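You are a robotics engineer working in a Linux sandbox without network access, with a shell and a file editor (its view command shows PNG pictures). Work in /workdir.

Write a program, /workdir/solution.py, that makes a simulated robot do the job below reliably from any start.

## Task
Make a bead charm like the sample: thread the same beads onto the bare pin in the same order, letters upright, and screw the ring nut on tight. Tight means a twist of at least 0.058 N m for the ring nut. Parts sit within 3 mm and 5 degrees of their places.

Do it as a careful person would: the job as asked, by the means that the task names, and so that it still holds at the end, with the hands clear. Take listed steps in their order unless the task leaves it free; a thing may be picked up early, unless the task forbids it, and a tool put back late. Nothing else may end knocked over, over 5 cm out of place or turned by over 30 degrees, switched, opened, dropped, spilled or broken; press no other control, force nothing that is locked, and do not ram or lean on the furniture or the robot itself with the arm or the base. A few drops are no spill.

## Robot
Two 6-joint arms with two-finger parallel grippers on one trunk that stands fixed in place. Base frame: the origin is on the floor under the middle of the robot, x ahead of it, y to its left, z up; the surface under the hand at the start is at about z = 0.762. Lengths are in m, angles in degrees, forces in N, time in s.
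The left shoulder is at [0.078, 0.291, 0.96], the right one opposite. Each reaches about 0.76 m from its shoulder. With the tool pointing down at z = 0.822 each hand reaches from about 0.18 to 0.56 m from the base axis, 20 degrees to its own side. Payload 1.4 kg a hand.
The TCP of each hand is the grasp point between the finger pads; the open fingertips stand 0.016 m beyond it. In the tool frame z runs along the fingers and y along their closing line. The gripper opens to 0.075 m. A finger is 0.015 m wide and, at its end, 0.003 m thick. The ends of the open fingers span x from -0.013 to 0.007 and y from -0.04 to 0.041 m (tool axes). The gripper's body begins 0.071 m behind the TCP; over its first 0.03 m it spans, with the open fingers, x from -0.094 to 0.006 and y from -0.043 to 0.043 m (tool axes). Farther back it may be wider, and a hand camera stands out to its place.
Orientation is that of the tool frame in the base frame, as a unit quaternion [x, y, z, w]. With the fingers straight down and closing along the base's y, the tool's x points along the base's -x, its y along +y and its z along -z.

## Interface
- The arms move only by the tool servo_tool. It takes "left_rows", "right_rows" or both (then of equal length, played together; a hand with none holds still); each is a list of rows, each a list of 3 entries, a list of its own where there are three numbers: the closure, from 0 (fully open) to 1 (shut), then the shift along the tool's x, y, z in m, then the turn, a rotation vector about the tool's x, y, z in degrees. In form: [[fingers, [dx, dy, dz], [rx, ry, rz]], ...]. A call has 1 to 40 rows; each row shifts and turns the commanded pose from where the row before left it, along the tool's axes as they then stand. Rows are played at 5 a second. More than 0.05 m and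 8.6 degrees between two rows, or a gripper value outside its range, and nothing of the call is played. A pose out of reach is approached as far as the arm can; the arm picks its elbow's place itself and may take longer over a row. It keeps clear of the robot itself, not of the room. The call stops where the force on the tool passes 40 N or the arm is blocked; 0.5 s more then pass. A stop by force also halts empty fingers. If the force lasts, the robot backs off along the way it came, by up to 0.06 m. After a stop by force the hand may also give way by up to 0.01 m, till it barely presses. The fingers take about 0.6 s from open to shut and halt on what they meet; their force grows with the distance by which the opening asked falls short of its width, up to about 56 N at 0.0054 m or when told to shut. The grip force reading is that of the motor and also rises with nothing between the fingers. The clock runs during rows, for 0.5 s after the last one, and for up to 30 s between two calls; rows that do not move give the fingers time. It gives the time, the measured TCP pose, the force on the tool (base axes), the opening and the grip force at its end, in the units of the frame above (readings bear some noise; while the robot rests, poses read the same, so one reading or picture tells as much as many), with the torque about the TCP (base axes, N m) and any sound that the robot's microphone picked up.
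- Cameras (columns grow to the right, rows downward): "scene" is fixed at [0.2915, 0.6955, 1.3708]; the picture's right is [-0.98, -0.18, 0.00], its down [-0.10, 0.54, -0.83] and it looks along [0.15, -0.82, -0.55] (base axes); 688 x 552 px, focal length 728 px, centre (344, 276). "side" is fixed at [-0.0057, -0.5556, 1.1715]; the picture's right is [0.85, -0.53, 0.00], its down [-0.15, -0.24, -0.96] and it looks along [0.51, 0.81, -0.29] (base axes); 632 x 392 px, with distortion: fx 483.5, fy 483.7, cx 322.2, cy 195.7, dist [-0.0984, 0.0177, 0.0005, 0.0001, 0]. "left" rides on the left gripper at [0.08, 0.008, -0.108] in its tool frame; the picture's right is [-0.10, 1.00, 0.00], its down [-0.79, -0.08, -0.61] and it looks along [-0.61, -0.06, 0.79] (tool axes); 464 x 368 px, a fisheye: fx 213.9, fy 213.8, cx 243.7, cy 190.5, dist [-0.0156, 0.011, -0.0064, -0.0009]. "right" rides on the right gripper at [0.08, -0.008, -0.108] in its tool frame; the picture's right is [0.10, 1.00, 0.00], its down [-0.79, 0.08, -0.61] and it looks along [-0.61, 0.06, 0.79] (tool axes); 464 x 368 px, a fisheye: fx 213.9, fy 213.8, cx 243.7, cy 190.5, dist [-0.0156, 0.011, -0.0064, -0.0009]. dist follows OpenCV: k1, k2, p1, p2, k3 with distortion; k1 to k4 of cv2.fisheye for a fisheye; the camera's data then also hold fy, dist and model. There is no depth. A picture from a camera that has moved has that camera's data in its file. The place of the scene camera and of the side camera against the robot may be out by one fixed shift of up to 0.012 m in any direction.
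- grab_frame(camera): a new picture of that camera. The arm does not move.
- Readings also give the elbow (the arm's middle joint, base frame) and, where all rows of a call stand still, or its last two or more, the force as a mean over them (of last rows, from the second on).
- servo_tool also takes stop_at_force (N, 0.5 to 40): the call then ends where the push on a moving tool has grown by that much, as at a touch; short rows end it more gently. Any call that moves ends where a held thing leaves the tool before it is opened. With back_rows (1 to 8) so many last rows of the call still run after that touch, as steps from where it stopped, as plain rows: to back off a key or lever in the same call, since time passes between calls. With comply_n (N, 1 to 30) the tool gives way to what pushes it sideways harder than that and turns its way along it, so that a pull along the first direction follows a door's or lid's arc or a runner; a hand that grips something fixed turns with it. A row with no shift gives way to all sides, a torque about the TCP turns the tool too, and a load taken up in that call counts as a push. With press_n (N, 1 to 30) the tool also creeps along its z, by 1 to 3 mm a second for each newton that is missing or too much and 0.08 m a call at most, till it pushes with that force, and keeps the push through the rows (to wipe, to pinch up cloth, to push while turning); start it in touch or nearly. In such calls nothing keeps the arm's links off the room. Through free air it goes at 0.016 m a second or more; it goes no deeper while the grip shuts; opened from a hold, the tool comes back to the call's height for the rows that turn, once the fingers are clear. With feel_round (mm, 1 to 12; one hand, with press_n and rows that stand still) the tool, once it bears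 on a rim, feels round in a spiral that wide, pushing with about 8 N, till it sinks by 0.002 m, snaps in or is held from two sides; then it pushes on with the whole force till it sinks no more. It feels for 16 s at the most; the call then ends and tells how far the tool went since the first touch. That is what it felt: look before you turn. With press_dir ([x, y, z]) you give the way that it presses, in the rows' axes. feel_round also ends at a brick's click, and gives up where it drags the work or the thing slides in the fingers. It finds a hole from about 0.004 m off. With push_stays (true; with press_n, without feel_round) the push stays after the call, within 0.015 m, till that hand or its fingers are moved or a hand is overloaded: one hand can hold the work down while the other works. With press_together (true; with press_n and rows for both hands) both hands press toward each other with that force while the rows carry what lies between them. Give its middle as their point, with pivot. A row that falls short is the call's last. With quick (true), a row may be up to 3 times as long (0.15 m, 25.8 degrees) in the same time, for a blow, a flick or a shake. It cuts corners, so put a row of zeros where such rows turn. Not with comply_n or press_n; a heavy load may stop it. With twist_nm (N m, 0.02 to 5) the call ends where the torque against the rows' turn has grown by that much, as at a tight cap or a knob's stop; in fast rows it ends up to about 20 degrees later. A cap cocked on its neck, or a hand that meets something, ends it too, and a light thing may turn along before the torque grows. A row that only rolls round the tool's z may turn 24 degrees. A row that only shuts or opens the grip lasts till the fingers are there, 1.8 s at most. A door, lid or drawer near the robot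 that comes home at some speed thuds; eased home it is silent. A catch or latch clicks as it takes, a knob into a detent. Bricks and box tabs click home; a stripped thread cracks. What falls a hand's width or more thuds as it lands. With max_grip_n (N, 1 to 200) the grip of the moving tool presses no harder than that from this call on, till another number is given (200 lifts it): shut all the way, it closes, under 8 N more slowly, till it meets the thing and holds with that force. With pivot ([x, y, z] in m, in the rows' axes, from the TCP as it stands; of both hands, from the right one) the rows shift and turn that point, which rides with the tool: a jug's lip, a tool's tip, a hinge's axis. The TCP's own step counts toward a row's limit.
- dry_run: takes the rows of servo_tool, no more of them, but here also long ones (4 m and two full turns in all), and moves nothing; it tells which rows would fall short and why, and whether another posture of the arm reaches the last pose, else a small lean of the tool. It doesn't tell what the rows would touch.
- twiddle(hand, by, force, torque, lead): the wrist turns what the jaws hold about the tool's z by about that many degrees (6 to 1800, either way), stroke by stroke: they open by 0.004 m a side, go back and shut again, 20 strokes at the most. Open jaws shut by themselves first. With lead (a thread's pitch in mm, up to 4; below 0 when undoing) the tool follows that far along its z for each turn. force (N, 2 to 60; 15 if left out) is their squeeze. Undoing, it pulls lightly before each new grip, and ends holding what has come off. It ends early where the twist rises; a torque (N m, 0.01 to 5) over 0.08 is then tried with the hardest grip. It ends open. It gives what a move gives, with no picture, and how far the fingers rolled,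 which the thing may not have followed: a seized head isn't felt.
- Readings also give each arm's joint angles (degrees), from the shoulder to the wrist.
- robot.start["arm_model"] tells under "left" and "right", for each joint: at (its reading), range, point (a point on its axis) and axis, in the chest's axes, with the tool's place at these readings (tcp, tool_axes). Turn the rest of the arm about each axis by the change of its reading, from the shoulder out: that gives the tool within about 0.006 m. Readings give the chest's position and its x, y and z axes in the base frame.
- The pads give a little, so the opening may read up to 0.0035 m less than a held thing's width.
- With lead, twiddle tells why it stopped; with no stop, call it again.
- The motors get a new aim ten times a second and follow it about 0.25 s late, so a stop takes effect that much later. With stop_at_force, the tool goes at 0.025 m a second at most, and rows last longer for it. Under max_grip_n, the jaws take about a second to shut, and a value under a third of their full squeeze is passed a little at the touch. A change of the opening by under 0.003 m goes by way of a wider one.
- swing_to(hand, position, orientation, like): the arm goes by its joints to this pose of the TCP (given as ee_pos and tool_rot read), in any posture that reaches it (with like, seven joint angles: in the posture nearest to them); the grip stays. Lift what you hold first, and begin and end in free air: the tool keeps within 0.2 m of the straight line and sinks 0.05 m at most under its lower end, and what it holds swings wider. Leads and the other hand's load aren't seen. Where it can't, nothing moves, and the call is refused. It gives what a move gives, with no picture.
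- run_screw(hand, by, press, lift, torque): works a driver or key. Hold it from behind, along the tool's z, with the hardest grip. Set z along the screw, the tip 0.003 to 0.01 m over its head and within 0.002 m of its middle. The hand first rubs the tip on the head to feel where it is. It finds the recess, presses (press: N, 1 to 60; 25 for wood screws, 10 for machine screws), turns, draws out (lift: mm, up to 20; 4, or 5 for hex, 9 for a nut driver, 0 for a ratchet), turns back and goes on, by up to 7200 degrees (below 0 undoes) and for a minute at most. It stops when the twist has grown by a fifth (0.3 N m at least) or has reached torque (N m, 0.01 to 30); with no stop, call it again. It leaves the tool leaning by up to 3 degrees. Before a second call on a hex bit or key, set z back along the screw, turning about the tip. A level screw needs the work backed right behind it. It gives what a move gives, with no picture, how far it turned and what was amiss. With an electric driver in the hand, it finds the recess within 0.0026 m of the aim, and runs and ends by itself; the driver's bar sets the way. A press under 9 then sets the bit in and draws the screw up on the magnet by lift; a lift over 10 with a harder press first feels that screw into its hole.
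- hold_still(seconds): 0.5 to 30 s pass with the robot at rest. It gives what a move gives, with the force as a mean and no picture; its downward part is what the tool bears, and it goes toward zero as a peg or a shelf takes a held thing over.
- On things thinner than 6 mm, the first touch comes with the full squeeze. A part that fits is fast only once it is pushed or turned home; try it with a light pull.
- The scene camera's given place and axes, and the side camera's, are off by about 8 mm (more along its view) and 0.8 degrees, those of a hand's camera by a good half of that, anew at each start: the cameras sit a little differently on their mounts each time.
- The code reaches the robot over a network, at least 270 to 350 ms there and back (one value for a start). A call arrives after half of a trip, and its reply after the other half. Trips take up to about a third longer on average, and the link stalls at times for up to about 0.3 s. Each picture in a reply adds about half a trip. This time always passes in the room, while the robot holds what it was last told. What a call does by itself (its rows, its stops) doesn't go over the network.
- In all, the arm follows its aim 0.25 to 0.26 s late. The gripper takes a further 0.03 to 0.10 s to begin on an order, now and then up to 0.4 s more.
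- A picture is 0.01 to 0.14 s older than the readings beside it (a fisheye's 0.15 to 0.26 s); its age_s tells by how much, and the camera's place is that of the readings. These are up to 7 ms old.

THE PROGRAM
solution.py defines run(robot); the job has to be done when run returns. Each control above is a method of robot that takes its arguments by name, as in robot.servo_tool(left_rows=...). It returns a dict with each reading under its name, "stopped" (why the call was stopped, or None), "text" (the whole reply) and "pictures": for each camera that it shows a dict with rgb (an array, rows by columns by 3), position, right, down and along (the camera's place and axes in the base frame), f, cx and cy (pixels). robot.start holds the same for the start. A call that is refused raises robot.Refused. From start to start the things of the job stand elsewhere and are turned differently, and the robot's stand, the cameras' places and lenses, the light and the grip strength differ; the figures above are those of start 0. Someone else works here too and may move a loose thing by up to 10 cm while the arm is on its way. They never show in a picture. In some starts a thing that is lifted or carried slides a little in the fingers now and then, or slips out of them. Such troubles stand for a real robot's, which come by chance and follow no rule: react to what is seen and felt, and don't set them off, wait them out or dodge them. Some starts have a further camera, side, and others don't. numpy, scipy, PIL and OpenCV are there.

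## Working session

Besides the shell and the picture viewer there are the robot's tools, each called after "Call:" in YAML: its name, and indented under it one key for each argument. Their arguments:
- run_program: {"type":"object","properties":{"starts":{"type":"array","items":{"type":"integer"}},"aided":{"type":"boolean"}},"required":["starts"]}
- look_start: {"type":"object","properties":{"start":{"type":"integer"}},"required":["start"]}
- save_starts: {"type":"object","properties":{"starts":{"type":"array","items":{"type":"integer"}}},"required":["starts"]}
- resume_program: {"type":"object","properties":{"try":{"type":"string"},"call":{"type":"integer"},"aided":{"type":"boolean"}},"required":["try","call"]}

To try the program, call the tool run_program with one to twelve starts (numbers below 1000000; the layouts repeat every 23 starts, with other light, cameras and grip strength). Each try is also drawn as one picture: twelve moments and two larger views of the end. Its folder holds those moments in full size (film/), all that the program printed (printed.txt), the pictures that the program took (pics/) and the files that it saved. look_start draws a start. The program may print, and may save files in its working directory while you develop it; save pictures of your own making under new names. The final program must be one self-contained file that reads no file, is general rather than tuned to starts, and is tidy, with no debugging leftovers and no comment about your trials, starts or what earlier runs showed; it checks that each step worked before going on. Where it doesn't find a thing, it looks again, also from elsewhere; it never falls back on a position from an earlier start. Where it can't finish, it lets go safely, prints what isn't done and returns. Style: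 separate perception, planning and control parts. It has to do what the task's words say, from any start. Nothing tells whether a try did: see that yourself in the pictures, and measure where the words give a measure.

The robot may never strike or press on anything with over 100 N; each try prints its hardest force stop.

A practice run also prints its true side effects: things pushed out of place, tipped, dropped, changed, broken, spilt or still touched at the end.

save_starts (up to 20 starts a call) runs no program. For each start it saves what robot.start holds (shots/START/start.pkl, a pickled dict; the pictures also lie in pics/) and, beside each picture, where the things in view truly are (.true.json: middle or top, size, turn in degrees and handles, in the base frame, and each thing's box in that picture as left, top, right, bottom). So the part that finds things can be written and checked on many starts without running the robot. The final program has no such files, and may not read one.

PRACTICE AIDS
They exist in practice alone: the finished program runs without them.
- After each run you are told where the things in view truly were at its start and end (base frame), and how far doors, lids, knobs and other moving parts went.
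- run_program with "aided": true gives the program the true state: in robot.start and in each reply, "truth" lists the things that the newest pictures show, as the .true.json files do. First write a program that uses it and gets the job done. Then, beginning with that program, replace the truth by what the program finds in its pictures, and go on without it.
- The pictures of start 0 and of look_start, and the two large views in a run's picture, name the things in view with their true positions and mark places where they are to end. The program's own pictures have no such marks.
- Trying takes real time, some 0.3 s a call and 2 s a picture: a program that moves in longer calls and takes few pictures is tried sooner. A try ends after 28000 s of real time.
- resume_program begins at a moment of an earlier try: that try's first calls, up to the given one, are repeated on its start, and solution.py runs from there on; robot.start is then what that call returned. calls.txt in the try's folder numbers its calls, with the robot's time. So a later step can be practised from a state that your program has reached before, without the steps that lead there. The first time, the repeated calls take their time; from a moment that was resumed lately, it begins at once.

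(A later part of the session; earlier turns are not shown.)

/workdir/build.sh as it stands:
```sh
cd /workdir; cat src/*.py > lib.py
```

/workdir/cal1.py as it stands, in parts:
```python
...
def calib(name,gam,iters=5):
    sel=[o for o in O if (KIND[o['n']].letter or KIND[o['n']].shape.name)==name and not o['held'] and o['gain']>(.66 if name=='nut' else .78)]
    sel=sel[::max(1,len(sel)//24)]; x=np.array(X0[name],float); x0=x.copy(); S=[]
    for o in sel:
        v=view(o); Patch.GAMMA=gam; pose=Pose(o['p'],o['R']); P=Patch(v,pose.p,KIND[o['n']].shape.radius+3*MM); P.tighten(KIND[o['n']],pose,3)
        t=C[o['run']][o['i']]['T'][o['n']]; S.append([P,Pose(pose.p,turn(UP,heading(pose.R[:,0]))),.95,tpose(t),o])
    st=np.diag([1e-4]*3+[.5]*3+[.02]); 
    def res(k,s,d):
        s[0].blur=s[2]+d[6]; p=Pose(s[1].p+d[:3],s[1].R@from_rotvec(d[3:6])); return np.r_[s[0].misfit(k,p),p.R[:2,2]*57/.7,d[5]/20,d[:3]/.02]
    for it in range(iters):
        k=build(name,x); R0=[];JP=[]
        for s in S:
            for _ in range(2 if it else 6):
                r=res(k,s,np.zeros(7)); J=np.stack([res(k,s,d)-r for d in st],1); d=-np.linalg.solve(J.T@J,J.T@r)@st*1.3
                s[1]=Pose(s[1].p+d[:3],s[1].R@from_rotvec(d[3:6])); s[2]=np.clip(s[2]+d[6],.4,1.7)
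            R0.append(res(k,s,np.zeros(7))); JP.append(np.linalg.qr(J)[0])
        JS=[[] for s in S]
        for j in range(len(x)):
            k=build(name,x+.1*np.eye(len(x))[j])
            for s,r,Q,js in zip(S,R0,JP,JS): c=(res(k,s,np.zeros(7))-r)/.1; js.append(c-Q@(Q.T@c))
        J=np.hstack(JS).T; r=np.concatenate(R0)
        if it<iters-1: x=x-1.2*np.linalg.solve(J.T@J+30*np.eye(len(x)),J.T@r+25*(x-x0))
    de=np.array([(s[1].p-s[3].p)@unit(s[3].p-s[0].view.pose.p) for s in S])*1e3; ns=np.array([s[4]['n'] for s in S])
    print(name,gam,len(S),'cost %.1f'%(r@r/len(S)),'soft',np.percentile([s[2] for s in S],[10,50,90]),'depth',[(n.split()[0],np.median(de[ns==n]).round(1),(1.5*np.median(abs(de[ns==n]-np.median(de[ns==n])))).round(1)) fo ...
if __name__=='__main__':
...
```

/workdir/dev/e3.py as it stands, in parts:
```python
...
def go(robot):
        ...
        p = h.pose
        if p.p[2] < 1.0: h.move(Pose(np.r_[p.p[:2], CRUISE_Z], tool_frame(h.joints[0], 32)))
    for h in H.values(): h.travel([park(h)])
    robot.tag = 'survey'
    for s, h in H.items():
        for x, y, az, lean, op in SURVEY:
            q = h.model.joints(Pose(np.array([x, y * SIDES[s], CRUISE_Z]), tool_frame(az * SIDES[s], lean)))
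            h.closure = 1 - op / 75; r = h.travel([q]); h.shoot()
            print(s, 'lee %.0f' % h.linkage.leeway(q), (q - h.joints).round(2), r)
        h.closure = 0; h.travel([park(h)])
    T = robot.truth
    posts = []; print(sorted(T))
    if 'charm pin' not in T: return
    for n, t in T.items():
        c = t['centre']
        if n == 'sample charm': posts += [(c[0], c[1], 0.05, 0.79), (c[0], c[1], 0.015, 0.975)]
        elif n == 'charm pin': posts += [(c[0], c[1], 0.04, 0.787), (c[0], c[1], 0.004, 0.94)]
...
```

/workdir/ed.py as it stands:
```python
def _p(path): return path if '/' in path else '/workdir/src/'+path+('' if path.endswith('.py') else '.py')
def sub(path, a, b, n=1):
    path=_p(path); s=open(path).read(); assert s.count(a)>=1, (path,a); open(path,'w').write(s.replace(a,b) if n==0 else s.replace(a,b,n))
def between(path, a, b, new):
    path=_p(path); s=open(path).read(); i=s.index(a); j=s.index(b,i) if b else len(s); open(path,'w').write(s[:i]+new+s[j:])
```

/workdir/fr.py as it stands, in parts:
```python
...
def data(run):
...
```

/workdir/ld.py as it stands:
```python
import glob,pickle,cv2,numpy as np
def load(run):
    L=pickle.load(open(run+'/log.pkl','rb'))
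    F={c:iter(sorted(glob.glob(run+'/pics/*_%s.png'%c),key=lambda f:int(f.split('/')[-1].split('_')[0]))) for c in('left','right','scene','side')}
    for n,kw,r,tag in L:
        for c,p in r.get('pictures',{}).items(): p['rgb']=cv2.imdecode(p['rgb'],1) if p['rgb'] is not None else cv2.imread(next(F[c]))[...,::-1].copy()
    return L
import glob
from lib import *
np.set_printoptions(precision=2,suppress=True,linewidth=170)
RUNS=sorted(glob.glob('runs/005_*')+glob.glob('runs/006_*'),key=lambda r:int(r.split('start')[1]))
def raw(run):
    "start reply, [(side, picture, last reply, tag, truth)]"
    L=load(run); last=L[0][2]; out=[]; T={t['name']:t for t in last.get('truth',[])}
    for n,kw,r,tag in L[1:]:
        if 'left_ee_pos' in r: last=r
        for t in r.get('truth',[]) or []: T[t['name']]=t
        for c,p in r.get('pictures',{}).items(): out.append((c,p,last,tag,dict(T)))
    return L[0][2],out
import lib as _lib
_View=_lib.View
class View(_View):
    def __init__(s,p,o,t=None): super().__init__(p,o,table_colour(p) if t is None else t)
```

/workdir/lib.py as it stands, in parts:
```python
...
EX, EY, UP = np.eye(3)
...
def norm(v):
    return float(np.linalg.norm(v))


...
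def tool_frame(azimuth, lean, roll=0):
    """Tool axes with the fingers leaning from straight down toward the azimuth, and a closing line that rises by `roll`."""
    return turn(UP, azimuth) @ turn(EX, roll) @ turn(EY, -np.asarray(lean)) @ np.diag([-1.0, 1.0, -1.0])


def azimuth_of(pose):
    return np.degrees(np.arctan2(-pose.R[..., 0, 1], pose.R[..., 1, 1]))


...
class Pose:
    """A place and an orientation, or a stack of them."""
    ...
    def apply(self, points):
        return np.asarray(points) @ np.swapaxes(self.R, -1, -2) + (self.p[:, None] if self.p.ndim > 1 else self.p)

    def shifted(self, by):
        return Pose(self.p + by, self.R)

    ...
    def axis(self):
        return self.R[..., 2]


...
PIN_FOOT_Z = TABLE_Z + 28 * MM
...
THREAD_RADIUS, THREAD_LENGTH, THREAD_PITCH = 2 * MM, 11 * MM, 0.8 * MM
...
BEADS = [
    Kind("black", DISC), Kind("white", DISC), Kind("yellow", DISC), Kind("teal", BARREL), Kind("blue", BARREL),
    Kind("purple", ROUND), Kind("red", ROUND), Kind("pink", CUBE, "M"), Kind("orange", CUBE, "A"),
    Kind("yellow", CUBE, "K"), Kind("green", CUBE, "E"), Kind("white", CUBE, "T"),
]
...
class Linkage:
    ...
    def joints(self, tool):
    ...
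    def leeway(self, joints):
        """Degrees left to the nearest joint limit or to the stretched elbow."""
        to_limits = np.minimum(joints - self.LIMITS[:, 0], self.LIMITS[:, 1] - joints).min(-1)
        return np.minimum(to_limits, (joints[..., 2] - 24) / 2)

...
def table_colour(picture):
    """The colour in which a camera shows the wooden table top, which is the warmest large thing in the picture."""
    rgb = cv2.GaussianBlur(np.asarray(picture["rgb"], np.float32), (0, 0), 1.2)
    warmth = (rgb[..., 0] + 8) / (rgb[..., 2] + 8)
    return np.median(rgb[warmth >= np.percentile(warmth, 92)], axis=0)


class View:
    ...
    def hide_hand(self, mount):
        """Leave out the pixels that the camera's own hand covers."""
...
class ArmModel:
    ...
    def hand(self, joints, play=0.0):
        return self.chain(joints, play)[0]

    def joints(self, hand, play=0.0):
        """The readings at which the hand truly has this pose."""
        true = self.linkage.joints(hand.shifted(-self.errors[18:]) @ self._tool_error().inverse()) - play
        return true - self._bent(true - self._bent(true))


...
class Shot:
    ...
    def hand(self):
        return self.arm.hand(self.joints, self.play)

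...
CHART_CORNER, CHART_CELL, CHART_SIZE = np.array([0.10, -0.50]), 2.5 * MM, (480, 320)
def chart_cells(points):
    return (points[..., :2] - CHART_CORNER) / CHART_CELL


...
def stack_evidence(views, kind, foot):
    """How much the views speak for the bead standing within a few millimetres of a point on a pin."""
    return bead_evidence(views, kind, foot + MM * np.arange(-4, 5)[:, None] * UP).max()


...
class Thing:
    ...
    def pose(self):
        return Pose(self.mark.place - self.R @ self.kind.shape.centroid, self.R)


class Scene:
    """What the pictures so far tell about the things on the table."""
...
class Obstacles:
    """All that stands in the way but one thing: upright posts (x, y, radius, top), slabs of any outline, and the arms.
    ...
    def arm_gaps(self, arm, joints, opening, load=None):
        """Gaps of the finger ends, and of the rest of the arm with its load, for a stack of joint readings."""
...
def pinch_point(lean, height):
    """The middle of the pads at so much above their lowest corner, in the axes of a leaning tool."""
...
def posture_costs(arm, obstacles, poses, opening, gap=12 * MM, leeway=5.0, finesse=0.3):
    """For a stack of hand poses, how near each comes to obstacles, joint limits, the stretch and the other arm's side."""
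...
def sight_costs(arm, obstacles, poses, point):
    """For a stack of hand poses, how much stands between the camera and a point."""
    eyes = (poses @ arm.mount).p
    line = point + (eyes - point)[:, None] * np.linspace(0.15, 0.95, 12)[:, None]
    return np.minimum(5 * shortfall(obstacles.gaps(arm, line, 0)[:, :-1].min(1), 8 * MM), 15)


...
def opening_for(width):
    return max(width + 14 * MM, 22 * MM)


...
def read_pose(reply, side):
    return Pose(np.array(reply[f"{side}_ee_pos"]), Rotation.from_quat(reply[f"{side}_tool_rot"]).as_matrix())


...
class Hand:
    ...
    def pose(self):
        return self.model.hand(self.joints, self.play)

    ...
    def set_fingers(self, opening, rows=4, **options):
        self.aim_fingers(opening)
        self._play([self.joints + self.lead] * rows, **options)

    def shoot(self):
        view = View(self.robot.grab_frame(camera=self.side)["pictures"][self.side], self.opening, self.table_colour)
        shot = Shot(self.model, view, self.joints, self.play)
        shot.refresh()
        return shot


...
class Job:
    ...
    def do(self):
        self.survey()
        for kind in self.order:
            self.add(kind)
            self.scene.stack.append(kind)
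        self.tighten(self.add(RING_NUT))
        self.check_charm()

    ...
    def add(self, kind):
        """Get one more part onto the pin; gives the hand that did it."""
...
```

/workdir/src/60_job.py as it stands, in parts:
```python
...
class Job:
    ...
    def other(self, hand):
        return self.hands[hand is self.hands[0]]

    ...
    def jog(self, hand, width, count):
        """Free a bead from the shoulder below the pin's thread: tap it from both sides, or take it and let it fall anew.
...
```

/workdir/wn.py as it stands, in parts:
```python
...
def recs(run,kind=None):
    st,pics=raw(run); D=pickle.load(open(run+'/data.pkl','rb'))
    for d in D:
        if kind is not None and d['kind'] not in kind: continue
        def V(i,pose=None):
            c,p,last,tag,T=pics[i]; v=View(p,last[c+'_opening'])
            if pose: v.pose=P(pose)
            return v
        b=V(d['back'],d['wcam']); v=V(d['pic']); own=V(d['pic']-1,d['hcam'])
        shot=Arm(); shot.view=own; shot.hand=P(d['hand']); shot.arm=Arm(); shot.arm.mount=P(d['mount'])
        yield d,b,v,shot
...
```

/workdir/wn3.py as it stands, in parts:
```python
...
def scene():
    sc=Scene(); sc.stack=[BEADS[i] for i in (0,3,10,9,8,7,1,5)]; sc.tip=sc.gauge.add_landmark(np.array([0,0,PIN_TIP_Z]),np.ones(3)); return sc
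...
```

View /workdir/runs/034_start1048/film.png

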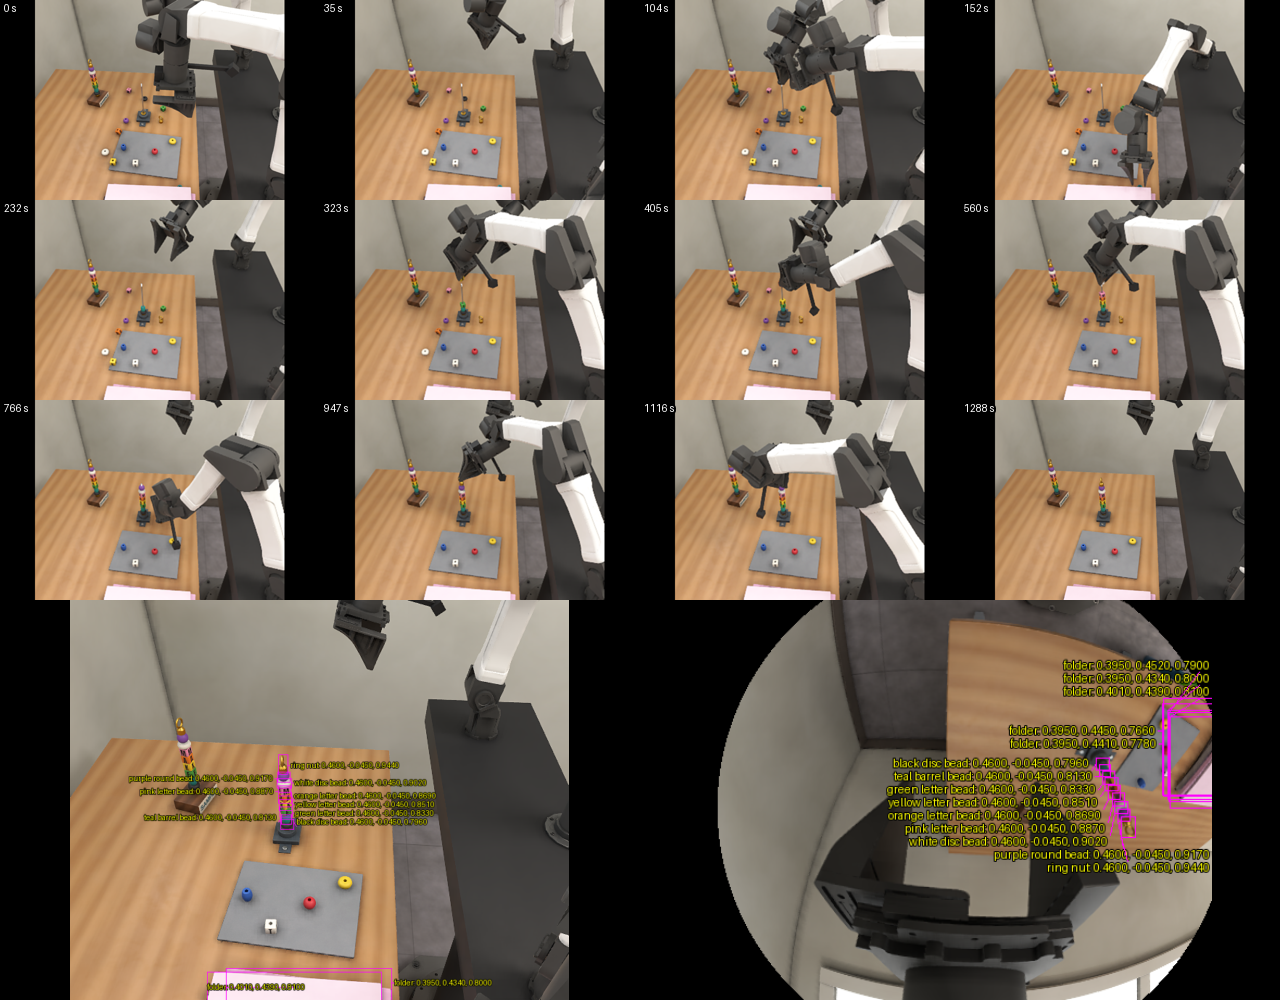

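```bash
cd /workdir; cat > g5.py <<'E'
import sys,pickle,numpy as np
from lib import *
np.set_printoptions(precision=3,suppress=True,linewidth=170)
L=pickle.load(open(sys.argv[1]+'/log.pkl','rb')); lo,hi=int(sys.argv[2]),int(sys.argv[3])
last=None
for i,(n,kw,r,tag) in enumerate(L):
    if not lo<=i<=hi: continue
    s=''
    for t in r.get('truth',[]) or []:
        if t['name']=='folder' and t['centre'][2]>0.805: s+=' FOLDER %s %s'%(t['centre'],t['size'])
    if 'left_ee_pos' in r and n=='servo_tool':
        side='left' if 'left_rows' in kw else 'right'; P=read_pose(r,side)
        print(i,tag,side,len(kw[side+'_rows']),P.p,'az %.0f lean %.0f'%(azimuth_of(P),np.degrees(np.arccos(-P.axis[2]))),r[side+'_contact_force'],r['stopped'],s)
    else: print(i,n,kw,s)
E
python3 g5.py runs/034_start1048 50 125; grep -A3 "== teal" runs/034_start1002/notes.txt | cut -c1-150;  grep -A3 "== teal" runs/028_start36/notes.txt | cut -c1-150; cat pt.py
```

```text
50 thread/line_up right 1 [ 0.453 -0.031  0.98 ] az 34 lean 42 [-0.8, 0.5, -0.5] None 
51 grab_frame {'camera': 'right'} 
52 grab_frame {'camera': 'left'} 
53 thread/line_up right 1 [ 0.454 -0.031  0.979] az 34 lean 42 [-0.5, -0.5, 1.0] None 
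54 thread/line_up right 1 [ 0.452 -0.03   0.972] az 34 lean 41 [1.1, 0.4, 0.8] None 
55 thread/line_up right 1 [ 0.451 -0.031  0.972] az 35 lean 41 [5.9, 4.3, 2.0] None 
56 thread/line_up right 1 [ 0.452 -0.031  0.974] az 34 lean 41 [-1.7, -0.9, -3.1] None 
57 thread/line_up right 1 [ 0.451 -0.03   0.974] az 34 lean 41 [-1.7, -2.7, -2.3] None 
58 thread/line_up right 1 [ 0.452 -0.031  0.975] az 34 lean 41 [3.4, 2.6, -1.0] None 
59 grab_frame {'camera': 'right'} 
60 grab_frame {'camera': 'left'} 
61 thread right 3 [ 0.452 -0.031  0.96 ] az 35 lean 40 [-0.4, -1.3, 1.1] None 
62 grab_frame {'camera': 'right'} 
63 grab_frame {'camera': 'left'} 
64 thread right 3 [ 0.452 -0.031  0.955] az 35 lean 39 [-0.8, -0.7, 0.2] None 
65 grab_frame {'camera': 'right'} 
66 grab_frame {'camera': 'left'} 
67 drop_bead right 4 [ 0.451 -0.031  0.955] az 35 lean 39 [-1.3, -1.3, -0.5] None 
68 grab_frame {'camera': 'right'} 
69 grab_frame {'camera': 'left'} 
70 drop_bead right 4 [ 0.451 -0.031  0.955] az 35 lean 39 [-0.6, -1.6, 1.3] None 
71 drop_bead right 4 [ 0.452 -0.031  0.992] az 35 lean 39 [-0.2, -0.3, -1.7] None 
72 pick/approach left 18 [0.192 0.475 1.03 ] az 52 lean 14 [-0.1, 0.4, -2.1] None 
73 pick/approach right 15 [0.302 0.276 0.859] az 85 lean 54 [-5.4, -9.0, 0.4] None  FOLDER [0.395, 0.429, 0.81] [0.32, 0.24, 0.008]
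74 grab_frame {'camera': 'right'}  FOLDER [0.395, 0.429, 0.81] [0.32, 0.24, 0.008]
75 pick right 3 [0.301 0.277 0.84 ] az 86 lean 54 [0.3, -1.7, 4.4] None  FOLDER [0.395, 0.429, 0.81] [0.32, 0.24, 0.008]
76 pick right 1 [0.301 0.278 0.84 ] az 86 lean 55 [-2.5, -5.4, 5.6] None  FOLDER [0.396, 0.431, 0.81] [0.32, 0.24, 0.008]
77 grab_frame {'camera': 'right'}  FOLDER [0.396, 0.431, 0.81] [0.32, 0.24, 0.008]
78 pick right 7 [0.301 0.287 0.838] az 87 lean 58 [-1.5, -4.0, 11.0] None  FOLDER [0.401, 0.438, 0.81] [0.32, 0.24, 0.008]
79 grab_frame {'camera': 'right'}  FOLDER [0.401, 0.438, 0.81] [0.32, 0.24, 0.008]
80 recover right 3 [0.297 0.276 0.832] az 86 lean 53 [-4.2, -8.0, -0.1] None  FOLDER [0.401, 0.439, 0.81] [0.32, 0.24, 0.008]
81 pick/approach right 24 [ 0.305 -0.305  1.05 ] az -0 lean 22 [3.0, 0.7, 2.3] None  FOLDER [0.401, 0.439, 0.81] [0.32, 0.24, 0.008]
82 pick/approach left 13 [0.315 0.257 0.826] az 83 lean 49 [0.9, 0.6, 1.5] None  FOLDER [0.401, 0.439, 0.81] [0.32, 0.24, 0.008]
83 grab_frame {'camera': 'left'}  FOLDER [0.401, 0.439, 0.81] [0.32, 0.24, 0.008]
84 pick left 3 [0.315 0.253 0.801] az 82 lean 49 [-0.4, 0.4, 1.7] None  FOLDER [0.401, 0.439, 0.81] [0.32, 0.24, 0.008]
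85 pick left 1 [0.311 0.251 0.799] az 81 lean 49 [2.2, -0.5, -0.4] None  FOLDER [0.401, 0.439, 0.81] [0.32, 0.24, 0.008]
86 pick left 1 [0.313 0.251 0.801] az 82 lean 49 [2.4, -2.4, -2.7] None  FOLDER [0.401, 0.439, 0.81] [0.32, 0.24, 0.008]
87 grab_frame {'camera': 'left'}  FOLDER [0.401, 0.439, 0.81] [0.32, 0.24, 0.008]
88 pick left 3 [0.316 0.249 0.784] az 82 lean 48 [-2.9, 2.1, 1.2] None  FOLDER [0.401, 0.439, 0.81] [0.32, 0.24, 0.008]
89 pick left 1 [0.316 0.249 0.784] az 82 lean 48 [2.6, -3.5, 2.8] None  FOLDER [0.401, 0.439, 0.81] [0.32, 0.24, 0.008]
90 pick left 1 [0.315 0.249 0.784] az 82 lean 48 [2.2, -1.3, 3.7] None  FOLDER [0.401, 0.439, 0.81] [0.32, 0.24, 0.008]
91 pick left 1 [0.315 0.249 0.784] az 82 lean 48 [2.7, -2.8, 5.2] None  FOLDER [0.401, 0.439, 0.81] [0.32, 0.24, 0.008]
92 pick left 1 [0.315 0.25  0.784] az 82 lean 48 [1.9, -2.7, 4.3] None  FOLDER [0.401, 0.439, 0.81] [0.32, 0.24, 0.008]
93 pick left 1 [0.315 0.25  0.784] az 82 lean 48 [-0.1, -0.4, 5.7] None  FOLDER [0.401, 0.439, 0.81] [0.32, 0.24, 0.008]
94 grab_frame {'camera': 'left'}  FOLDER [0.401, 0.439, 0.81] [0.32, 0.24, 0.008]
95 pick left 1 [0.315 0.25  0.784] az 82 lean 48 [4.2, -3.0, 0.2] None  FOLDER [0.401, 0.439, 0.81] [0.32, 0.24, 0.008]
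96 pick left 6 [0.312 0.252 0.785] az 82 lean 48 [0.9, -2.3, 0.5] None  FOLDER [0.401, 0.439, 0.81] [0.32, 0.24, 0.008]
97 grab_frame {'camera': 'left'}  FOLDER [0.401, 0.439, 0.81] [0.32, 0.24, 0.008]
98 pick left 5 [0.307 0.253 0.833] az 82 lean 48 [1.9, -0.2, -1.9] None  FOLDER [0.401, 0.439, 0.81] [0.32, 0.24, 0.008]
99 grab_frame {'camera': 'left'}  FOLDER [0.401, 0.439, 0.81] [0.32, 0.24, 0.008]
100  left 22 [ 0.461 -0.04   0.995] az -37 lean 44 [5.1, -3.6, 2.8] None 
101 grab_frame {'camera': 'left'} 
102 post_watch right 12 [ 0.378 -0.12   1.039] az 51 lean 61 [1.5, -0.8, 1.3] None 
103 grab_frame {'camera': 'right'} 
104 thread/hover left 3 [ 0.46  -0.041  0.968] az -37 lean 44 [0.4, -0.9, 1.9] None 
105 grab_frame {'camera': 'left'} 
106 grab_frame {'camera': 'right'} 
107 thread/line_up left 1 [ 0.46  -0.042  0.954] az -37 lean 43 [-3.7, 4.8, -1.5] None 
108 grab_frame {'camera': 'left'} 
109 grab_frame {'camera': 'right'} 
110 thread left 3 [ 0.461 -0.043  0.946] az -37 lean 42 [-0.1, 0.7, 1.6] None 
111 grab_frame {'camera': 'left'} 
112 grab_frame {'camera': 'right'} 
113 thread left 3 [ 0.461 -0.042  0.94 ] az -37 lean 42 [1.0, 1.3, 2.2] None 
114 grab_frame {'camera': 'left'} 
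115 grab_frame {'camera': 'right'} 
116 drop_bead left 4 [ 0.461 -0.043  0.938] az -37 lean 41 [-2.5, 2.3, -1.3] None 
117 grab_frame {'camera': 'left'} 
118 grab_frame {'camera': 'right'} 
119 drop_bead left 4 [ 0.461 -0.043  0.937] az -37 lean 41 [-3.5, 2.6, -1.1] None 
120 drop_bead left 4 [ 0.46  -0.042  0.974] az -37 lean 41 [1.8, -2.1, -2.1] None 
121 pick/approach left 20 [0.192 0.474 1.029] az 52 lean 14 [2.4, 1.5, 2.3] None  FOLDER [0.401, 0.439, 0.81] [0.32, 0.24, 0.008]
122 pick/approach right 7 [ 0.379 -0.084  0.843] az 52 lean 42 [-2.6, -1.0, 1.0] None 
123 grab_frame {'camera': 'right'} 
124 pick right 3 [ 0.377 -0.082  0.815] az 51 lean 42 [0.1, 0.8, 2.7] None 
125 pick right 1 [ 0.379 -0.083  0.816] az 51 lean 42 [-0.4, -1.8, 1.1] None 
== teal barrel bead t 146.10 cpu 63
 plan R az 80 lean 45r10 eff 45 cost 91.2 at 311.0,242.6,775.6 err -0.0,-8.4,2.6 y0 t0 / y19 t0 B 0.84
 plan R az 80 lean 45r10 eff 45 cost 81.2 at 310.1,242.5,772.9 err -0.9,-8.5,-0.1 y0 t0 / y19 t0 B 0.96
  follow True err -0.9,-7.9,-0.1 y0 t0 B 0.95
== teal barrel bead t 135.60 cpu 64
 plan R az 80 lean 45r10 eff 45 cost 29.1 at 309.7,239.8,775.3 err -1.3,-11.2,2.3 y-0 t0 / y19 t0 B 0.79
 plan R az 80 lean 45r10 eff 45 cost 29.4 at 310.1,240.5,773.0 err -0.9,-10.5,0.0 y0 t0 / y19 t0 B 0.92
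  follow True err -0.7,-10.3,0.0 y0 t0 B 0.85
"""planning test on the true layouts"""
import pickle,sys,time
from lib import *
np.set_printoptions(precision=1,suppress=True,linewidth=170)
TR=pickle.load(open('truth.pkl','rb'))
st=pickle.load(open('shots/0/start.pkl','rb'))
class Rb: start=st
ORDER=[BEADS[i] for i in (0,3,10,9,8,7,1,5)]
def box(t): return filled(chart_cells(cv2.boxPoints((t['centre'][:2],t['size'][:2],t['yaw']))))
def job_of(k):
    T,C=TR[k]; j=Job(Rb); sc=j.scene; pin=np.array(T['charm pin']['centre'])
    sc.tip=sc.gauge.add_landmark(np.r_[pin[:2],PIN_TIP_Z],np.ones(3))
    sc.sample=np.r_[T['sample charm']['centre'][:2] if 'sample charm' in T else pin[:2]+(0.16,-0.12),SAMPLE_FOOT_Z]
    sc.board=distance_to(box(T.get('bead board',dict(centre=pin+(-.025,.175,0),size=[.17,.225],yaw=-90))))
    P=chart_points(0); cl=(P[...,0]<pin[0]-.21)|(P[...,0]>.8)
    for c in C: cl|=box(c)
    sc.clutter=distance_to(cl)
    for kind in BEADS+[RING_NUT]:
        t=T.get(str(kind))
        if t:
            R=turn(UP,t['yaw'])@turn(EX,90*(t['tilt']>60)); th=sc.add_thing(HUES[kind.colour],np.array(t['centre'])+R@kind.shape.centroid); th.kind=kind; th.R=R; th.belief=1; th.t=t
    return j
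def lean_of(P): return np.degrees(np.arcsin(np.clip(P.axis@level(azimuth_of(P)),-1,1)))
if __name__=='__main__':
    tot=[];t0=time.time()
    for k in range(23):
        j=job_of(k); sc=j.scene; row=[]
        for kind in ORDER+[RING_NUT]:
            th=sc.find(kind)
            if th:
                g=plan_grasp(j.arms,sc,th); tot.append(g.cost); d=th.pose.p-sc.tip.place
                ends,rest=Obstacles(sc,th).arm_gaps(g.arm,g.arm.joints(g.pose)[None],g.opening)
                if g.cost>12: row.append('%s@%.0f/%.0f:%s%.0f/%.0f/%.0f%s c%.0f g%.0f'%(kind.letter or kind.colour[0],norm(d[:2])*1e3,heading(d),'LR'[j.arms.index(g.arm)],azimuth_of(g.pose),lean_of(g.pose),np.degrees(np.arcsin(g.pose.R[2,1])),'' if g.is_square else '*',g.cost,1e3*min(ends[0,0],rest[0,0])))
                sc.things.remove(th)
            sc.stack.append(kind)
        print(k,' | '.join(row))
    print(len(tot),np.histogram(tot,[0,5,12,20,30,50,1e9])[0],(time.time()-t0)/len(tot))
```

```bash
cd /workdir; cat > rp.py <<'E'
"replay a run's log through lib until a hook raises Stop"
import sys,numpy as np,lib
from lib import *
from ld import load
np.set_printoptions(precision=1,suppress=True,linewidth=190)
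class Stop(BaseException): pass
def replay(run):
    L=load(run)
    class R:
        start=L[0][2]; Refused=ValueError
        def __init__(s): s.i=0
        def nxt(s,name):
            s.i+=1
            if s.i>=len(L) or L[s.i][0]!=name: print('diverged at',s.i); raise Stop
            return L[s.i][2]
        def servo_tool(s,**k): return s.nxt('servo_tool')
        def grab_frame(s,**k): return s.nxt('grab_frame')
    job=Job(R())
    try: job.do()
    except Stop: pass
    return job
E
cat > g6.py <<'E'
from rp import *
import pickle
f=lib.plan_grasp
def g(arms,sc,th,like=None,un=()):
    if th.kind.colour==sys.argv[2]: raise Stop
    return f(arms,sc,th,like,un)
lib.plan_grasp=g
job=replay(sys.argv[1]); sc=job.scene
th=max((t for t in sc.things if t.kind.colour==sys.argv[2]),key=lambda t:t.belief); ob=Obstacles(sc,th); shape=th.kind.shape
handle=th.pose.apply(shape.handle); print(handle*1e3,[(str(t.kind),(t.mark.place*1e3).round()) for t in sc.things if norm(t.mark.place-handle)<.2])
im=np.zeros(CHART_SIZE+(3,),np.uint8); im[sc.clutter<0]=(0,0,160); im[sc.board<0]=(120,120,120); im[ob.slabs[1][0]<0]+=np.uint8((0,80,0))
for t in sc.things: cv2.circle(im,tuple(np.int32(chart_cells(t.mark.place))),4,(255,255,255) if t is not th else (255,255,0),-1)
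cv2.imwrite('t_c.png',cv2.resize(im,None,fx=2,fy=2))
for arm in job.arms:
  for az in (-90,-60,-30,-10,0,10,30,60,80,100,120,180):
    for lean in (-15,0,15,35):
        R=tool_frame(az,lean); P=Pose(handle-R@pinch_point(lean,8e-3),R)[None] if 0 else Pose((handle-R@pinch_point(lean,8e-3))[None],R[None]); q=arm.joints(P)
        e,r=ob.arm_gaps(arm,q,opening_for(shape.width)); c=max(posture_costs(arm,ob,P.shifted(z*UP),opening_for(shape.width))[0] for z in (0,.02,.045))
        if c<150: print('LR'[job.arms.index(arm)],az,lean,'c %.0f sight %.0f'%(c,sight_costs(arm,ob,P,handle)[0]),'lee %.0f'%arm.linkage.leeway(q)[0],q[0],np.minimum(e[0]*1e3,99),np.minimum(r[0]*1e3,99))
E
python3 g6.py runs/034_start1048 teal
```

```text
[310.4 239.6 774.9] [('yellow disc bead', array([330.,  61., 773.])), ('white letter bead', array([452., 156., 778.])), ('red round bead', array([392., 109., 777.])), ('teal barrel bead', array([310., 240., 775.])), ('pink letter bead', array([391., 106., 777.]))]
L -90 -15 c 132 sight 15 lee 48 [-27.   26.9 127.2  35.3 -14.1  60.2] [ 99.   99.   21.  -11.5  99.   99. ] [99.  49.  18.4 -6.3 89.4 99.  18.9]
L -90 0 c 103 sight 15 lee 42 [-19.4  19.2 133.3  29.2  -1.   68.7] [99.  99.  23.  -8.7 99.  99. ] [99.  63.1 23.9 -8.  90.2 99.  25. ]
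L -90 15 c 118 sight 15 lee 38 [-10.1  15.  137.2  26.3  13.6  77.5] [99.  99.  26.8 -8.5 99.  99. ] [ 99.   83.7  31.  -13.4  90.1  99.   25.2]
L 80 35 c 86 sight 0 lee 8 [ -24.8   23.2  129.3   41.7  -34.9 -110.4] [99.  99.  25.  -7.1 99.  99. ] [99.  46.2 25.1 -7.8 81.8 99.  22.9]
R -60 0 c 131 sight 15 lee -6 [ 64.7  83.5  12.7  76.8   0.7 119.1] [99.  99.   2.7  9.4 92.6 99. ] [99.  43.5 13.3  1.  60.8 99.  20.3]
R -30 -15 c 136 sight 4 lee -6 [ 60.1  85.5  12.7  75.5 -14.2  84.4] [99.  99.  12.2  0.8 81.6 99. ] [99.  32.1  9.5  4.5 57.  99.  13.8]
R -30 0 c 126 sight 4 lee -6 [64.1 83.8 12.7 76.4  0.8 88.5] [99.  95.4  9.6  6.8 87.5 99. ] [99.  44.4 12.   2.1 27.5 84.8 18.2]
R -10 0 c 124 sight 1 lee -6 [64.4 83.9 12.7 76.1  0.8 68.8] [99.  86.  17.8  6.1 86.8 99. ] [99.  38.  16.3  5.2 17.5 97.1 16.9]
R 0 0 c 123 sight 0 lee -6 [64.6 84.  12.7 76.   0.8 59.1] [99.  82.5 18.3  5.7 87.4 99. ] [99.  39.  16.6  4.2 15.5 99.  16.3]
R 0 15 c 147 sight 1 lee -6 [68.4 83.1 12.7 70.6 14.4 62.1] [99.  93.9 11.2 19.8 99.  99. ] [99.  65.6 18.8  8.6 -7.7 98.  18.5]
R 10 0 c 146 sight 0 lee -6 [65.  84.1 12.7 75.9  0.7 49.4] [99.  80.  17.2  1.2 81.9 99. ] [99.  43.  15.4 -1.6 14.7 99.  15.7]
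R 10 15 c 144 sight 1 lee -6 [68.4 83.1 12.7 68.2 13.1 51.9] [99.  93.8  9.1 18.  99.  99. ] [99.  73.8 18.7  5.5 -6.2 99.  18.9]
R 30 15 c 135 sight 0 lee -6 [68.4 83.1 12.7 64.4  9.3 31.8] [99.  96.9  3.7 14.9 98.2 99. ] [99.  89.9 17.4 -2.3  4.3 99.  19.7]
R 60 15 c 134 sight 0 lee -6 [68.2 83.1 12.7 61.6  1.9  2.4] [99.  99.   1.  12.1 95.3 99. ] [99.  91.3 14.2 -2.5 42.7 99.  20.3]
R 80 15 c 133 sight 0 lee -6 [ 68.1  83.1  12.7  62.   -3.4 -17. ] [99.  99.   1.2 11.7 95.  99. ] [99.  75.3 13.3 -2.6 69.7 99.  20.3]
R 80 35 c 86 sight 0 lee 18 [ 66.4  61.6  59.6  17.2  -9.  -16.2] [99. 99. 25. -7. 99. 99.] [99.  46.2 25.1 -7.8 81.8 99.  22.9]
R 100 15 c 138 sight 0 lee -6 [ 67.9  83.1  12.7  64.2  -8.3 -36.6] [99.  99.   1.7  9.1 92.4 99. ] [99.  63.  13.  -5.2 65.7 99.  19.9]
R 120 15 c 143 sight 0 lee -6 [ 67.8  83.   12.7  68.  -12.1 -56.7] [99.  99.   4.3  4.5 87.8 99. ] [99.  59.6 12.7 -8.6 47.  99.  19.2]
```

View /workdir/t_c.png

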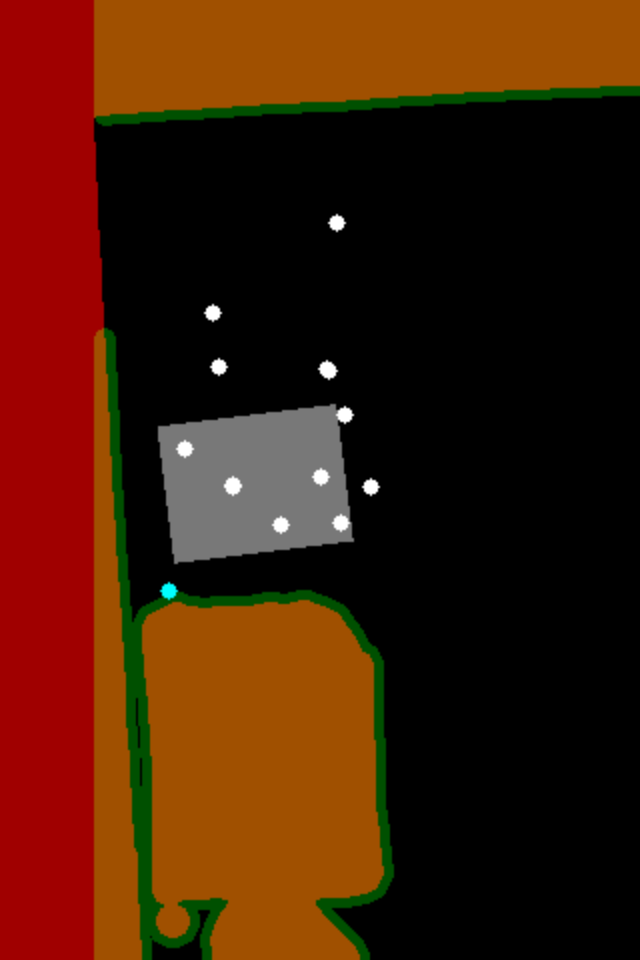

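```bash
cd /workdir; cat > g7.py <<'E'
import glob,re,numpy as np,collections
np.set_printoptions(precision=2,suppress=True,linewidth=190)
Z=dict(black=796,teal=813,green=833,yellow=851,orange=869,pink=887,white=902,purple=917.5)
D=collections.defaultdict(list)
for f in sorted(glob.glob('runs/02[4-9]_*/notes.txt')+glob.glob('runs/03*/notes.txt')):
    L=open(f).read().split('\n'); k=None; i=0
    while i<len(L):
        l=L[i]
        if l.startswith('=='): k=l.split()[1]
        if l.startswith('  stack') and L[i+1].startswith('  stack') and k in Z:
            h=float(l.split()[1]); a=float(L[i+1].split()[1]); z=float(L[i+1].split()[4]); D[k,abs(z-Z[k])<2.5].append((h,a,z,f)); i+=1
        i+=1
for k in Z:
    for down in (True,False):
        A=np.array([d[:3] for d in D[k,down]])
        if len(A): print(k,down,len(A),'hang',np.percentile(A[:,0],[0,5,50,95,100]),'aside',np.percentile(A[:,1],[0,5,50,95,100]),'diff',np.percentile(A[:,1]-A[:,0],[0,5,50,95,100]), '' if down else np.unique(A[:,2]))
E
python3 g7.py
```

```text
black True 56 hang [-0.96 -0.96 -0.95 -0.9  -0.79] aside [0.27 0.31 0.45 0.56 0.61] diff [1.19 1.22 1.4  1.51 1.56] 
black False 15 hang [-0.85  0.04  0.56  0.65  0.66] aside [-0.73 -0.7  -0.64 -0.34  0.16] diff [-1.36 -1.33 -1.19 -0.38  1.01] [768. 931.]
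teal True 58 hang [-0.96 -0.96 -0.95 -0.74 -0.59] aside [0.09 0.17 0.31 0.46 0.53] diff [0.8  1.03 1.25 1.41 1.48] 
teal False 8 hang [-0.95 -0.95 -0.95  0.35  0.42] aside [-0.82 -0.81 -0.77 -0.77 -0.77] diff [-1.24 -1.16  0.18  0.18  0.18] [  9.  11. 936.]
green True 56 hang [-0.96 -0.96 -0.95 -0.82 -0.69] aside [0.34 0.45 0.52 0.6  0.63] diff [1.13 1.3  1.48 1.56 1.58] 
green False 12 hang [0.4  0.41 0.56 0.66 0.69] aside [-0.84 -0.83 -0.82 -0.81 -0.81] diff [-1.5  -1.48 -1.38 -1.23 -1.21] [934.]
yellow True 56 hang [-0.96 -0.96 -0.95 -0.95 -0.79] aside [0.21 0.32 0.48 0.64 0.68] diff [1.17 1.27 1.43 1.59 1.63] 
yellow False 14 hang [-0.36  0.01  0.38  0.5   0.51] aside [-0.85 -0.85 -0.84 -0.82 -0.82] diff [-1.36 -1.35 -1.21 -0.84 -0.48] [934.]
orange True 54 hang [-0.96 -0.96 -0.78 -0.64 -0.61] aside [0.19 0.32 0.47 0.57 0.61] diff [0.95 1.   1.24 1.46 1.52] 
orange False 25 hang [0.12 0.17 0.4  0.57 0.58] aside [-0.66 -0.59 -0.52 -0.47 -0.46] diff [-1.11 -1.09 -0.92 -0.67 -0.65] [934.]
pink True 54 hang [-0.91 -0.89 -0.82 -0.77 -0.74] aside [0.31 0.51 0.63 0.7  0.72] diff [1.11 1.31 1.46 1.56 1.58] 
pink False 25 hang [0.07 0.1  0.46 0.74 0.77] aside [-0.82 -0.81 -0.75 -0.49 -0.39] diff [-1.48 -1.47 -1.16 -0.83 -0.82] [934.]
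white True 71 hang [-0.61 -0.56 -0.22  0.72  0.73] aside [-0.2  -0.08  0.63  0.73  0.76] diff [-0.75 -0.65  0.79  1.21  1.29] 
white False 12 hang [-0.2  -0.02  0.52  0.83  0.84] aside [-0.41 -0.41 -0.36 -0.32 -0.31] diff [-1.2  -1.18 -0.87 -0.39 -0.21] [931.]
purple True 49 hang [-0.31 -0.27 -0.09  0.03  0.07] aside [0.04 0.09 0.41 0.59 0.6 ] diff [0.1  0.17 0.52 0.74 0.82] 
purple False 12 hang [0.27 0.29 0.46 0.7  0.72] aside [-0.87 -0.87 -0.87 -0.85 -0.85] diff [-1.57 -1.56 -1.32 -1.16 -1.14] [934.]
```

```bash
cd /workdir; cat >> g7.py <<'E'
print([d for d in D['black',False] if d[1]>-.5])
for d in D['white',True]:
    if d[1]<max(0.3,d[0]): print(d)
for d in D['purple',True]:
    if d[1]<0.2: print(d)
E
python3 g7.py | tail -n +17
```

```text
[(-0.85, 0.16, 768.0, 'runs/025_start2/notes.txt')]
(-0.05, 0.26, 902.0, 'runs/026_start11/notes.txt')
(0.57, 0.25, 902.0, 'runs/026_start15/notes.txt')
(0.57, 0.17, 902.0, 'runs/026_start15/notes.txt')
(0.57, 0.07, 902.0, 'runs/026_start15/notes.txt')
(0.56, 0.01, 902.0, 'runs/026_start15/notes.txt')
(0.57, -0.02, 902.0, 'runs/026_start15/notes.txt')
(0.57, -0.05, 902.0, 'runs/026_start15/notes.txt')
(0.56, -0.11, 902.0, 'runs/026_start15/notes.txt')
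(0.56, -0.14, 902.0, 'runs/026_start15/notes.txt')
(0.56, -0.18, 902.0, 'runs/026_start15/notes.txt')
(0.55, -0.2, 902.0, 'runs/026_start15/notes.txt')
(0.71, 0.7, 902.0, 'runs/026_start9/notes.txt')
(0.72, 0.71, 902.0, 'runs/026_start9/notes.txt')
(0.72, 0.68, 902.0, 'runs/026_start9/notes.txt')
(0.73, 0.69, 902.0, 'runs/026_start9/notes.txt')
(0.73, 0.71, 902.0, 'runs/026_start9/notes.txt')
(0.72, 0.71, 902.0, 'runs/026_start9/notes.txt')
(0.73, 0.68, 902.0, 'runs/026_start9/notes.txt')
(0.72, 0.7, 902.0, 'runs/026_start9/notes.txt')
(0.56, 0.44, 902.0, 'runs/027_start15/notes.txt')
(0.56, 0.36, 902.0, 'runs/027_start15/notes.txt')
(-0.55, 0.29, 902.0, 'runs/028_start34/notes.txt')
(0.56, 0.51, 902.0, 'runs/028_start42/notes.txt')
(0.63, 0.52, 902.0, 'runs/034_start1060/notes.txt')
(0.64, 0.53, 902.0, 'runs/034_start1060/notes.txt')
(-0.23, 0.17, 917.0, 'runs/026_start1/notes.txt')
(-0.03, 0.17, 917.0, 'runs/027_start14/notes.txt')
(-0.29, 0.04, 917.0, 'runs/027_start2/notes.txt')
(-0.03, 0.07, 917.0, 'runs/027_start2/notes.txt')
(-0.03, 0.19, 917.0, 'runs/027_start6/notes.txt')
(-0.03, 0.16, 917.0, 'runs/028_start42/notes.txt')
(-0.01, 0.13, 917.0, 'runs/034_start1032/notes.txt')
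(-0.09, 0.07, 917.0, 'runs/034_start37/notes.txt')
```

```bash
cd /workdir; sed -n 1,25p wn.py; cat > g8.py <<'E'
from ld import *
import collections
ORDER=[BEADS[i] for i in (0,3,10,9,8,7,1,5)]
B=collections.defaultdict(list)
for run in sorted(glob.glob('runs/02[5-9]_*')+glob.glob('runs/03*')):
    try: D=pickle.load(open(run+'/data.pkl','rb'))
    except Exception: continue
    L=pickle.load(open(run+'/log.pkl','rb')); pics=[(c,p) for e in L[1:] for c,p in e[2].get('pictures',{}).items()]
    F={c:sorted(glob.glob(run+'/pics/*_%s.png'%c),key=lambda f:int(f.split('/')[-1].split('_')[0])) for c in('left','right')}
    seen=set()
    for d in D:
        if d['back'] in seen or d['kind']>=len(BEADS): continue
        seen.add(d['back']); c,p=pics[d['back']]; n=sum(cc==c for cc,_ in pics[:d['back']])+1
        rd=lambda p,n: dict(p,rgb=cv2.imdecode(p['rgb'],1) if p['rgb'] is not None else cv2.imread(F[c][n])[...,::-1].copy())
        v=View(rd(p,n),.075,table_colour(rd(L[0][2]['pictures'][c],0))); v.pose=Pose(*d['wcam']); v.hide_hand(Pose(*d['wmount'])); k=BEADS[d['kind']]
        top=np.r_[d['aim'][:2],PIN_FOOT_Z+sum(o.shape.height for o in ORDER[:ORDER.index(k)])]
        B[k.colour].append((stack_evidence([v],k,top),run))
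for k in ORDER: print(k.colour,len(B[k.colour]),np.percentile([b[0] for b in B[k.colour]],[0,5,50,80,95,100]),[(round(a,2),r[5:]) for a,r in sorted(B[k.colour])[-3:]])
E
python3 g8.py | sed 's/np.float64//g'
```

```text
"""watcher measurements of a run, rebuilt"""
import sys,pickle
from ld import *
def P(t): return Pose(*t)
class Arm: pass
def recs(run,kind=None):
    st,pics=raw(run); D=pickle.load(open(run+'/data.pkl','rb'))
    for d in D:
        if kind is not None and d['kind'] not in kind: continue
        def V(i,pose=None):
            c,p,last,tag,T=pics[i]; v=View(p,last[c+'_opening'])
            if pose: v.pose=P(pose)
            return v
        b=V(d['back'],d['wcam']); v=V(d['pic']); own=V(d['pic']-1,d['hcam'])
        shot=Arm(); shot.view=own; shot.hand=P(d['hand']); shot.arm=Arm(); shot.arm.mount=P(d['mount'])
        yield d,b,v,shot
def crop(view,centre,draw,size=30,k=6):
    m=view.project(centre).astype(int); s=int(size); lo=m-s
    im=cv2.resize(np.uint8(cv2.copyMakeBorder(view.rgb,s,s,s,s,0)[m[1]:m[1]+2*s,m[0]:m[0]+2*s]),None,fx=k,fy=k,interpolation=cv2.INTER_CUBIC)
    for pts,col,hull in draw:
        px=((view.project(pts)-lo+0.5)*k-0.5).reshape(-1,2)
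        if hull: cv2.polylines(im,[np.int32(cv2.convexHull(np.float32(px)))],True,col,1)
        else: [cv2.circle(im,tuple(np.int32(q)),1,col,-1) for q in px]
    return im[::-1,::-1]
KINDS=BEADS+[RING_NUT]
black 67 [-0.8  -0.79 -0.74 -0.71 -0.66  0.  ] [((-0.66), '034_start37'), ((-0.62), '034_start1080'), ((0.0), '025_start2')]
teal 61 [-0.82 -0.82 -0.8  -0.8  -0.78 -0.77] [((-0.78), '025_start0'), ((-0.78), '025_start13'), ((-0.77), '025_start2')]
green 57 [-0.84 -0.83 -0.82 -0.81 -0.81 -0.8 ] [((-0.81), '025_start13'), ((-0.81), '025_start0'), ((-0.8), '026_start9')]
yellow 58 [-0.85 -0.84 -0.84 -0.82 -0.81 -0.8 ] [((-0.81), '025_start7'), ((-0.8), '028_start36'), ((-0.8), '025_start7')]
orange 58 [-0.71 -0.66 -0.56 -0.52 -0.5  -0.49] [((-0.49), '034_start37'), ((-0.49), '025_start19'), ((-0.49), '027_start21')]
pink 57 [-0.84 -0.84 -0.75 -0.68 -0.6  -0.21] [((-0.58), '034_start1080'), ((-0.3), '026_start9'), ((-0.21), '028_start32')]
white 54 [-0.44 -0.41 -0.34 -0.31 -0.27 -0.03] [((-0.26), '034_start1001'), ((-0.08), '034_start1095'), ((-0.03), '025_start22')]
purple 49 [-0.87 -0.87 -0.85 -0.85 -0.85 -0.83] [((-0.85), '026_start0'), ((-0.85), '034_start1056'), ((-0.83), '028_start44')]
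```

```bash
cd /workdir; cat > e1.py <<'E'
from ed import *
between('60_job.py','''        scene, kind, may_hang = self.scene, hand.load.kind, True''','''        self.last_seen[kind] = np.r_[watch.aim[:2], Scene.BEAD_Z]''','''        kind, place, may_hang = hand.load.kind, self.scene.stack_top, True
        convincing = stack_evidence([watch.backdrop], kind, place) + 0.45
        hand.set_fingers(hand.load.grasp.opening)
        for count in range(self.JOGS + 1):
            is_down = stack_evidence([self.other(hand).shoot().view], kind, place) > convincing
            if is_down or count == self.JOGS:
                break
            if count > 1 and not (may_hang and stack_evidence([hand.shoot().view], kind, watch.aim - THREAD_LENGTH * UP) > -0.3):
                break
            may_hang = self.jog(hand, kind.shape.width, count)
''')
E
python3 e1.py; sh build.sh; cat > g9.py <<'E'
import glob,pickle,numpy as np
for run in sorted(glob.glob('runs/02[4-9]_*')+glob.glob('runs/03*')):
    try: L=pickle.load(open(run+'/log.pkl','rb'))
    except Exception: continue
    first={};last={}
    for e in L:
        for t in e[2].get('truth',[]) or []:
            if t['name']=='folder': continue
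            first.setdefault(t['name'],t); last[t['name']]=t
    s=[]
    for n,t in last.items():
        on=np.hypot(*(np.array(t['centre'])-last['charm pin']['centre'])[:2])<.004 and n!='charm pin'
        d=np.linalg.norm(np.array(t['centre'])-first[n]['centre'])
        if on and t['tilt']>5 and ('letter' in n or 'nut' in n): s.append('%s TILT %d'%(n,t['tilt']))
        if not on and d>.002: s.append('%s moved %.0f'%(n,d*1e3))
    if s: print(run[5:],s)
E
python3 g9.py
```

```text
024_start0 ['orange letter bead moved 256', 'white disc bead moved 175', 'ring nut moved 75']
024_start10 ['orange letter bead moved 22', 'white disc bead moved 10', 'ring nut moved 99']
024_start14 ['teal barrel bead moved 87', 'yellow letter bead moved 94', 'purple round bead moved 114']
024_start17 ['teal barrel bead moved 94', 'yellow letter bead moved 58', 'purple round bead moved 204']
024_start2 ['black disc bead moved 66', 'green letter bead moved 168', 'ring nut moved 18']
024_start6 ['black disc bead moved 276', 'green letter bead moved 39', 'ring nut moved 160']
024_start7 ['black disc bead moved 82', 'green letter bead moved 250', 'ring nut moved 107']
025_start11 ['orange letter bead moved 111']
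025_start13 ['black disc bead moved 114', 'teal barrel bead moved 333', 'green letter bead TILT 8', 'yellow letter bead TILT 8', 'orange letter bead TILT 8', 'pink letter bead moved 214', 'white disc bead moved 236', 'purple round bead moved 175', 'charm pin moved 11']
025_start19 ['white disc bead moved 40']
025_start2 ['black disc bead moved 407', 'teal barrel bead moved 1098', 'charm pin moved 17']
025_start22 ['white disc bead moved 269']
025_start7 ['yellow disc bead moved 2', 'red round bead moved 2', 'bead board moved 3', 'white letter bead moved 2', 'blue barrel bead moved 2']
025_start8 ['green letter bead moved 327']
025_start9 ['black disc bead moved 335']
026_start15 ['black disc bead moved 278', 'teal barrel bead moved 244', 'green letter bead moved 115', 'yellow letter bead TILT 87', 'orange letter bead moved 433', 'pink letter bead moved 239', 'white disc bead moved 478', 'purple round bead moved 187', 'ring nut moved 223', 'charm pin moved 187']
026_start7 ['black disc bead moved 100', 'teal barrel bead moved 358', 'green letter bead moved 433', 'yellow letter bead TILT 90', 'orange letter bead moved 105', 'pink letter bead moved 184', 'white disc bead moved 301', 'purple round bead moved 307', 'ring nut moved 212', 'charm pin moved 254']
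026_start8 ['charm pin moved 3']
026_start9 ['red round bead moved 2', 'white letter bead moved 2', 'bead board moved 2', 'blue barrel bead moved 2']
027_start14 ['black disc bead moved 106', 'teal barrel bead moved 100', 'green letter bead moved 252', 'yellow letter bead moved 334', 'orange letter bead moved 167', 'pink letter bead moved 99', 'white disc bead moved 388', 'purple round bead moved 160', 'ring nut moved 182', 'yellow disc bead moved 42', 'charm pin moved 126', 'bead board moved 2']
027_start17 ['sample charm moved 2']
027_start21 ['black disc bead moved 194', 'teal barrel bead moved 59', 'green letter bead moved 323', 'yellow letter bead TILT 92', 'orange letter bead moved 228', 'pink letter bead moved 154', 'white disc bead moved 257', 'purple round bead moved 75', 'ring nut moved 313', 'yellow disc bead moved 4', 'charm pin moved 129']
027_start8 ['black disc bead moved 127', 'teal barrel bead moved 78', 'green letter bead moved 278', 'yellow letter bead TILT 98', 'orange letter bead moved 167', 'pink letter bead moved 83', 'white disc bead moved 192', 'purple round bead moved 73', 'ring nut moved 118', 'charm pin moved 110']
```

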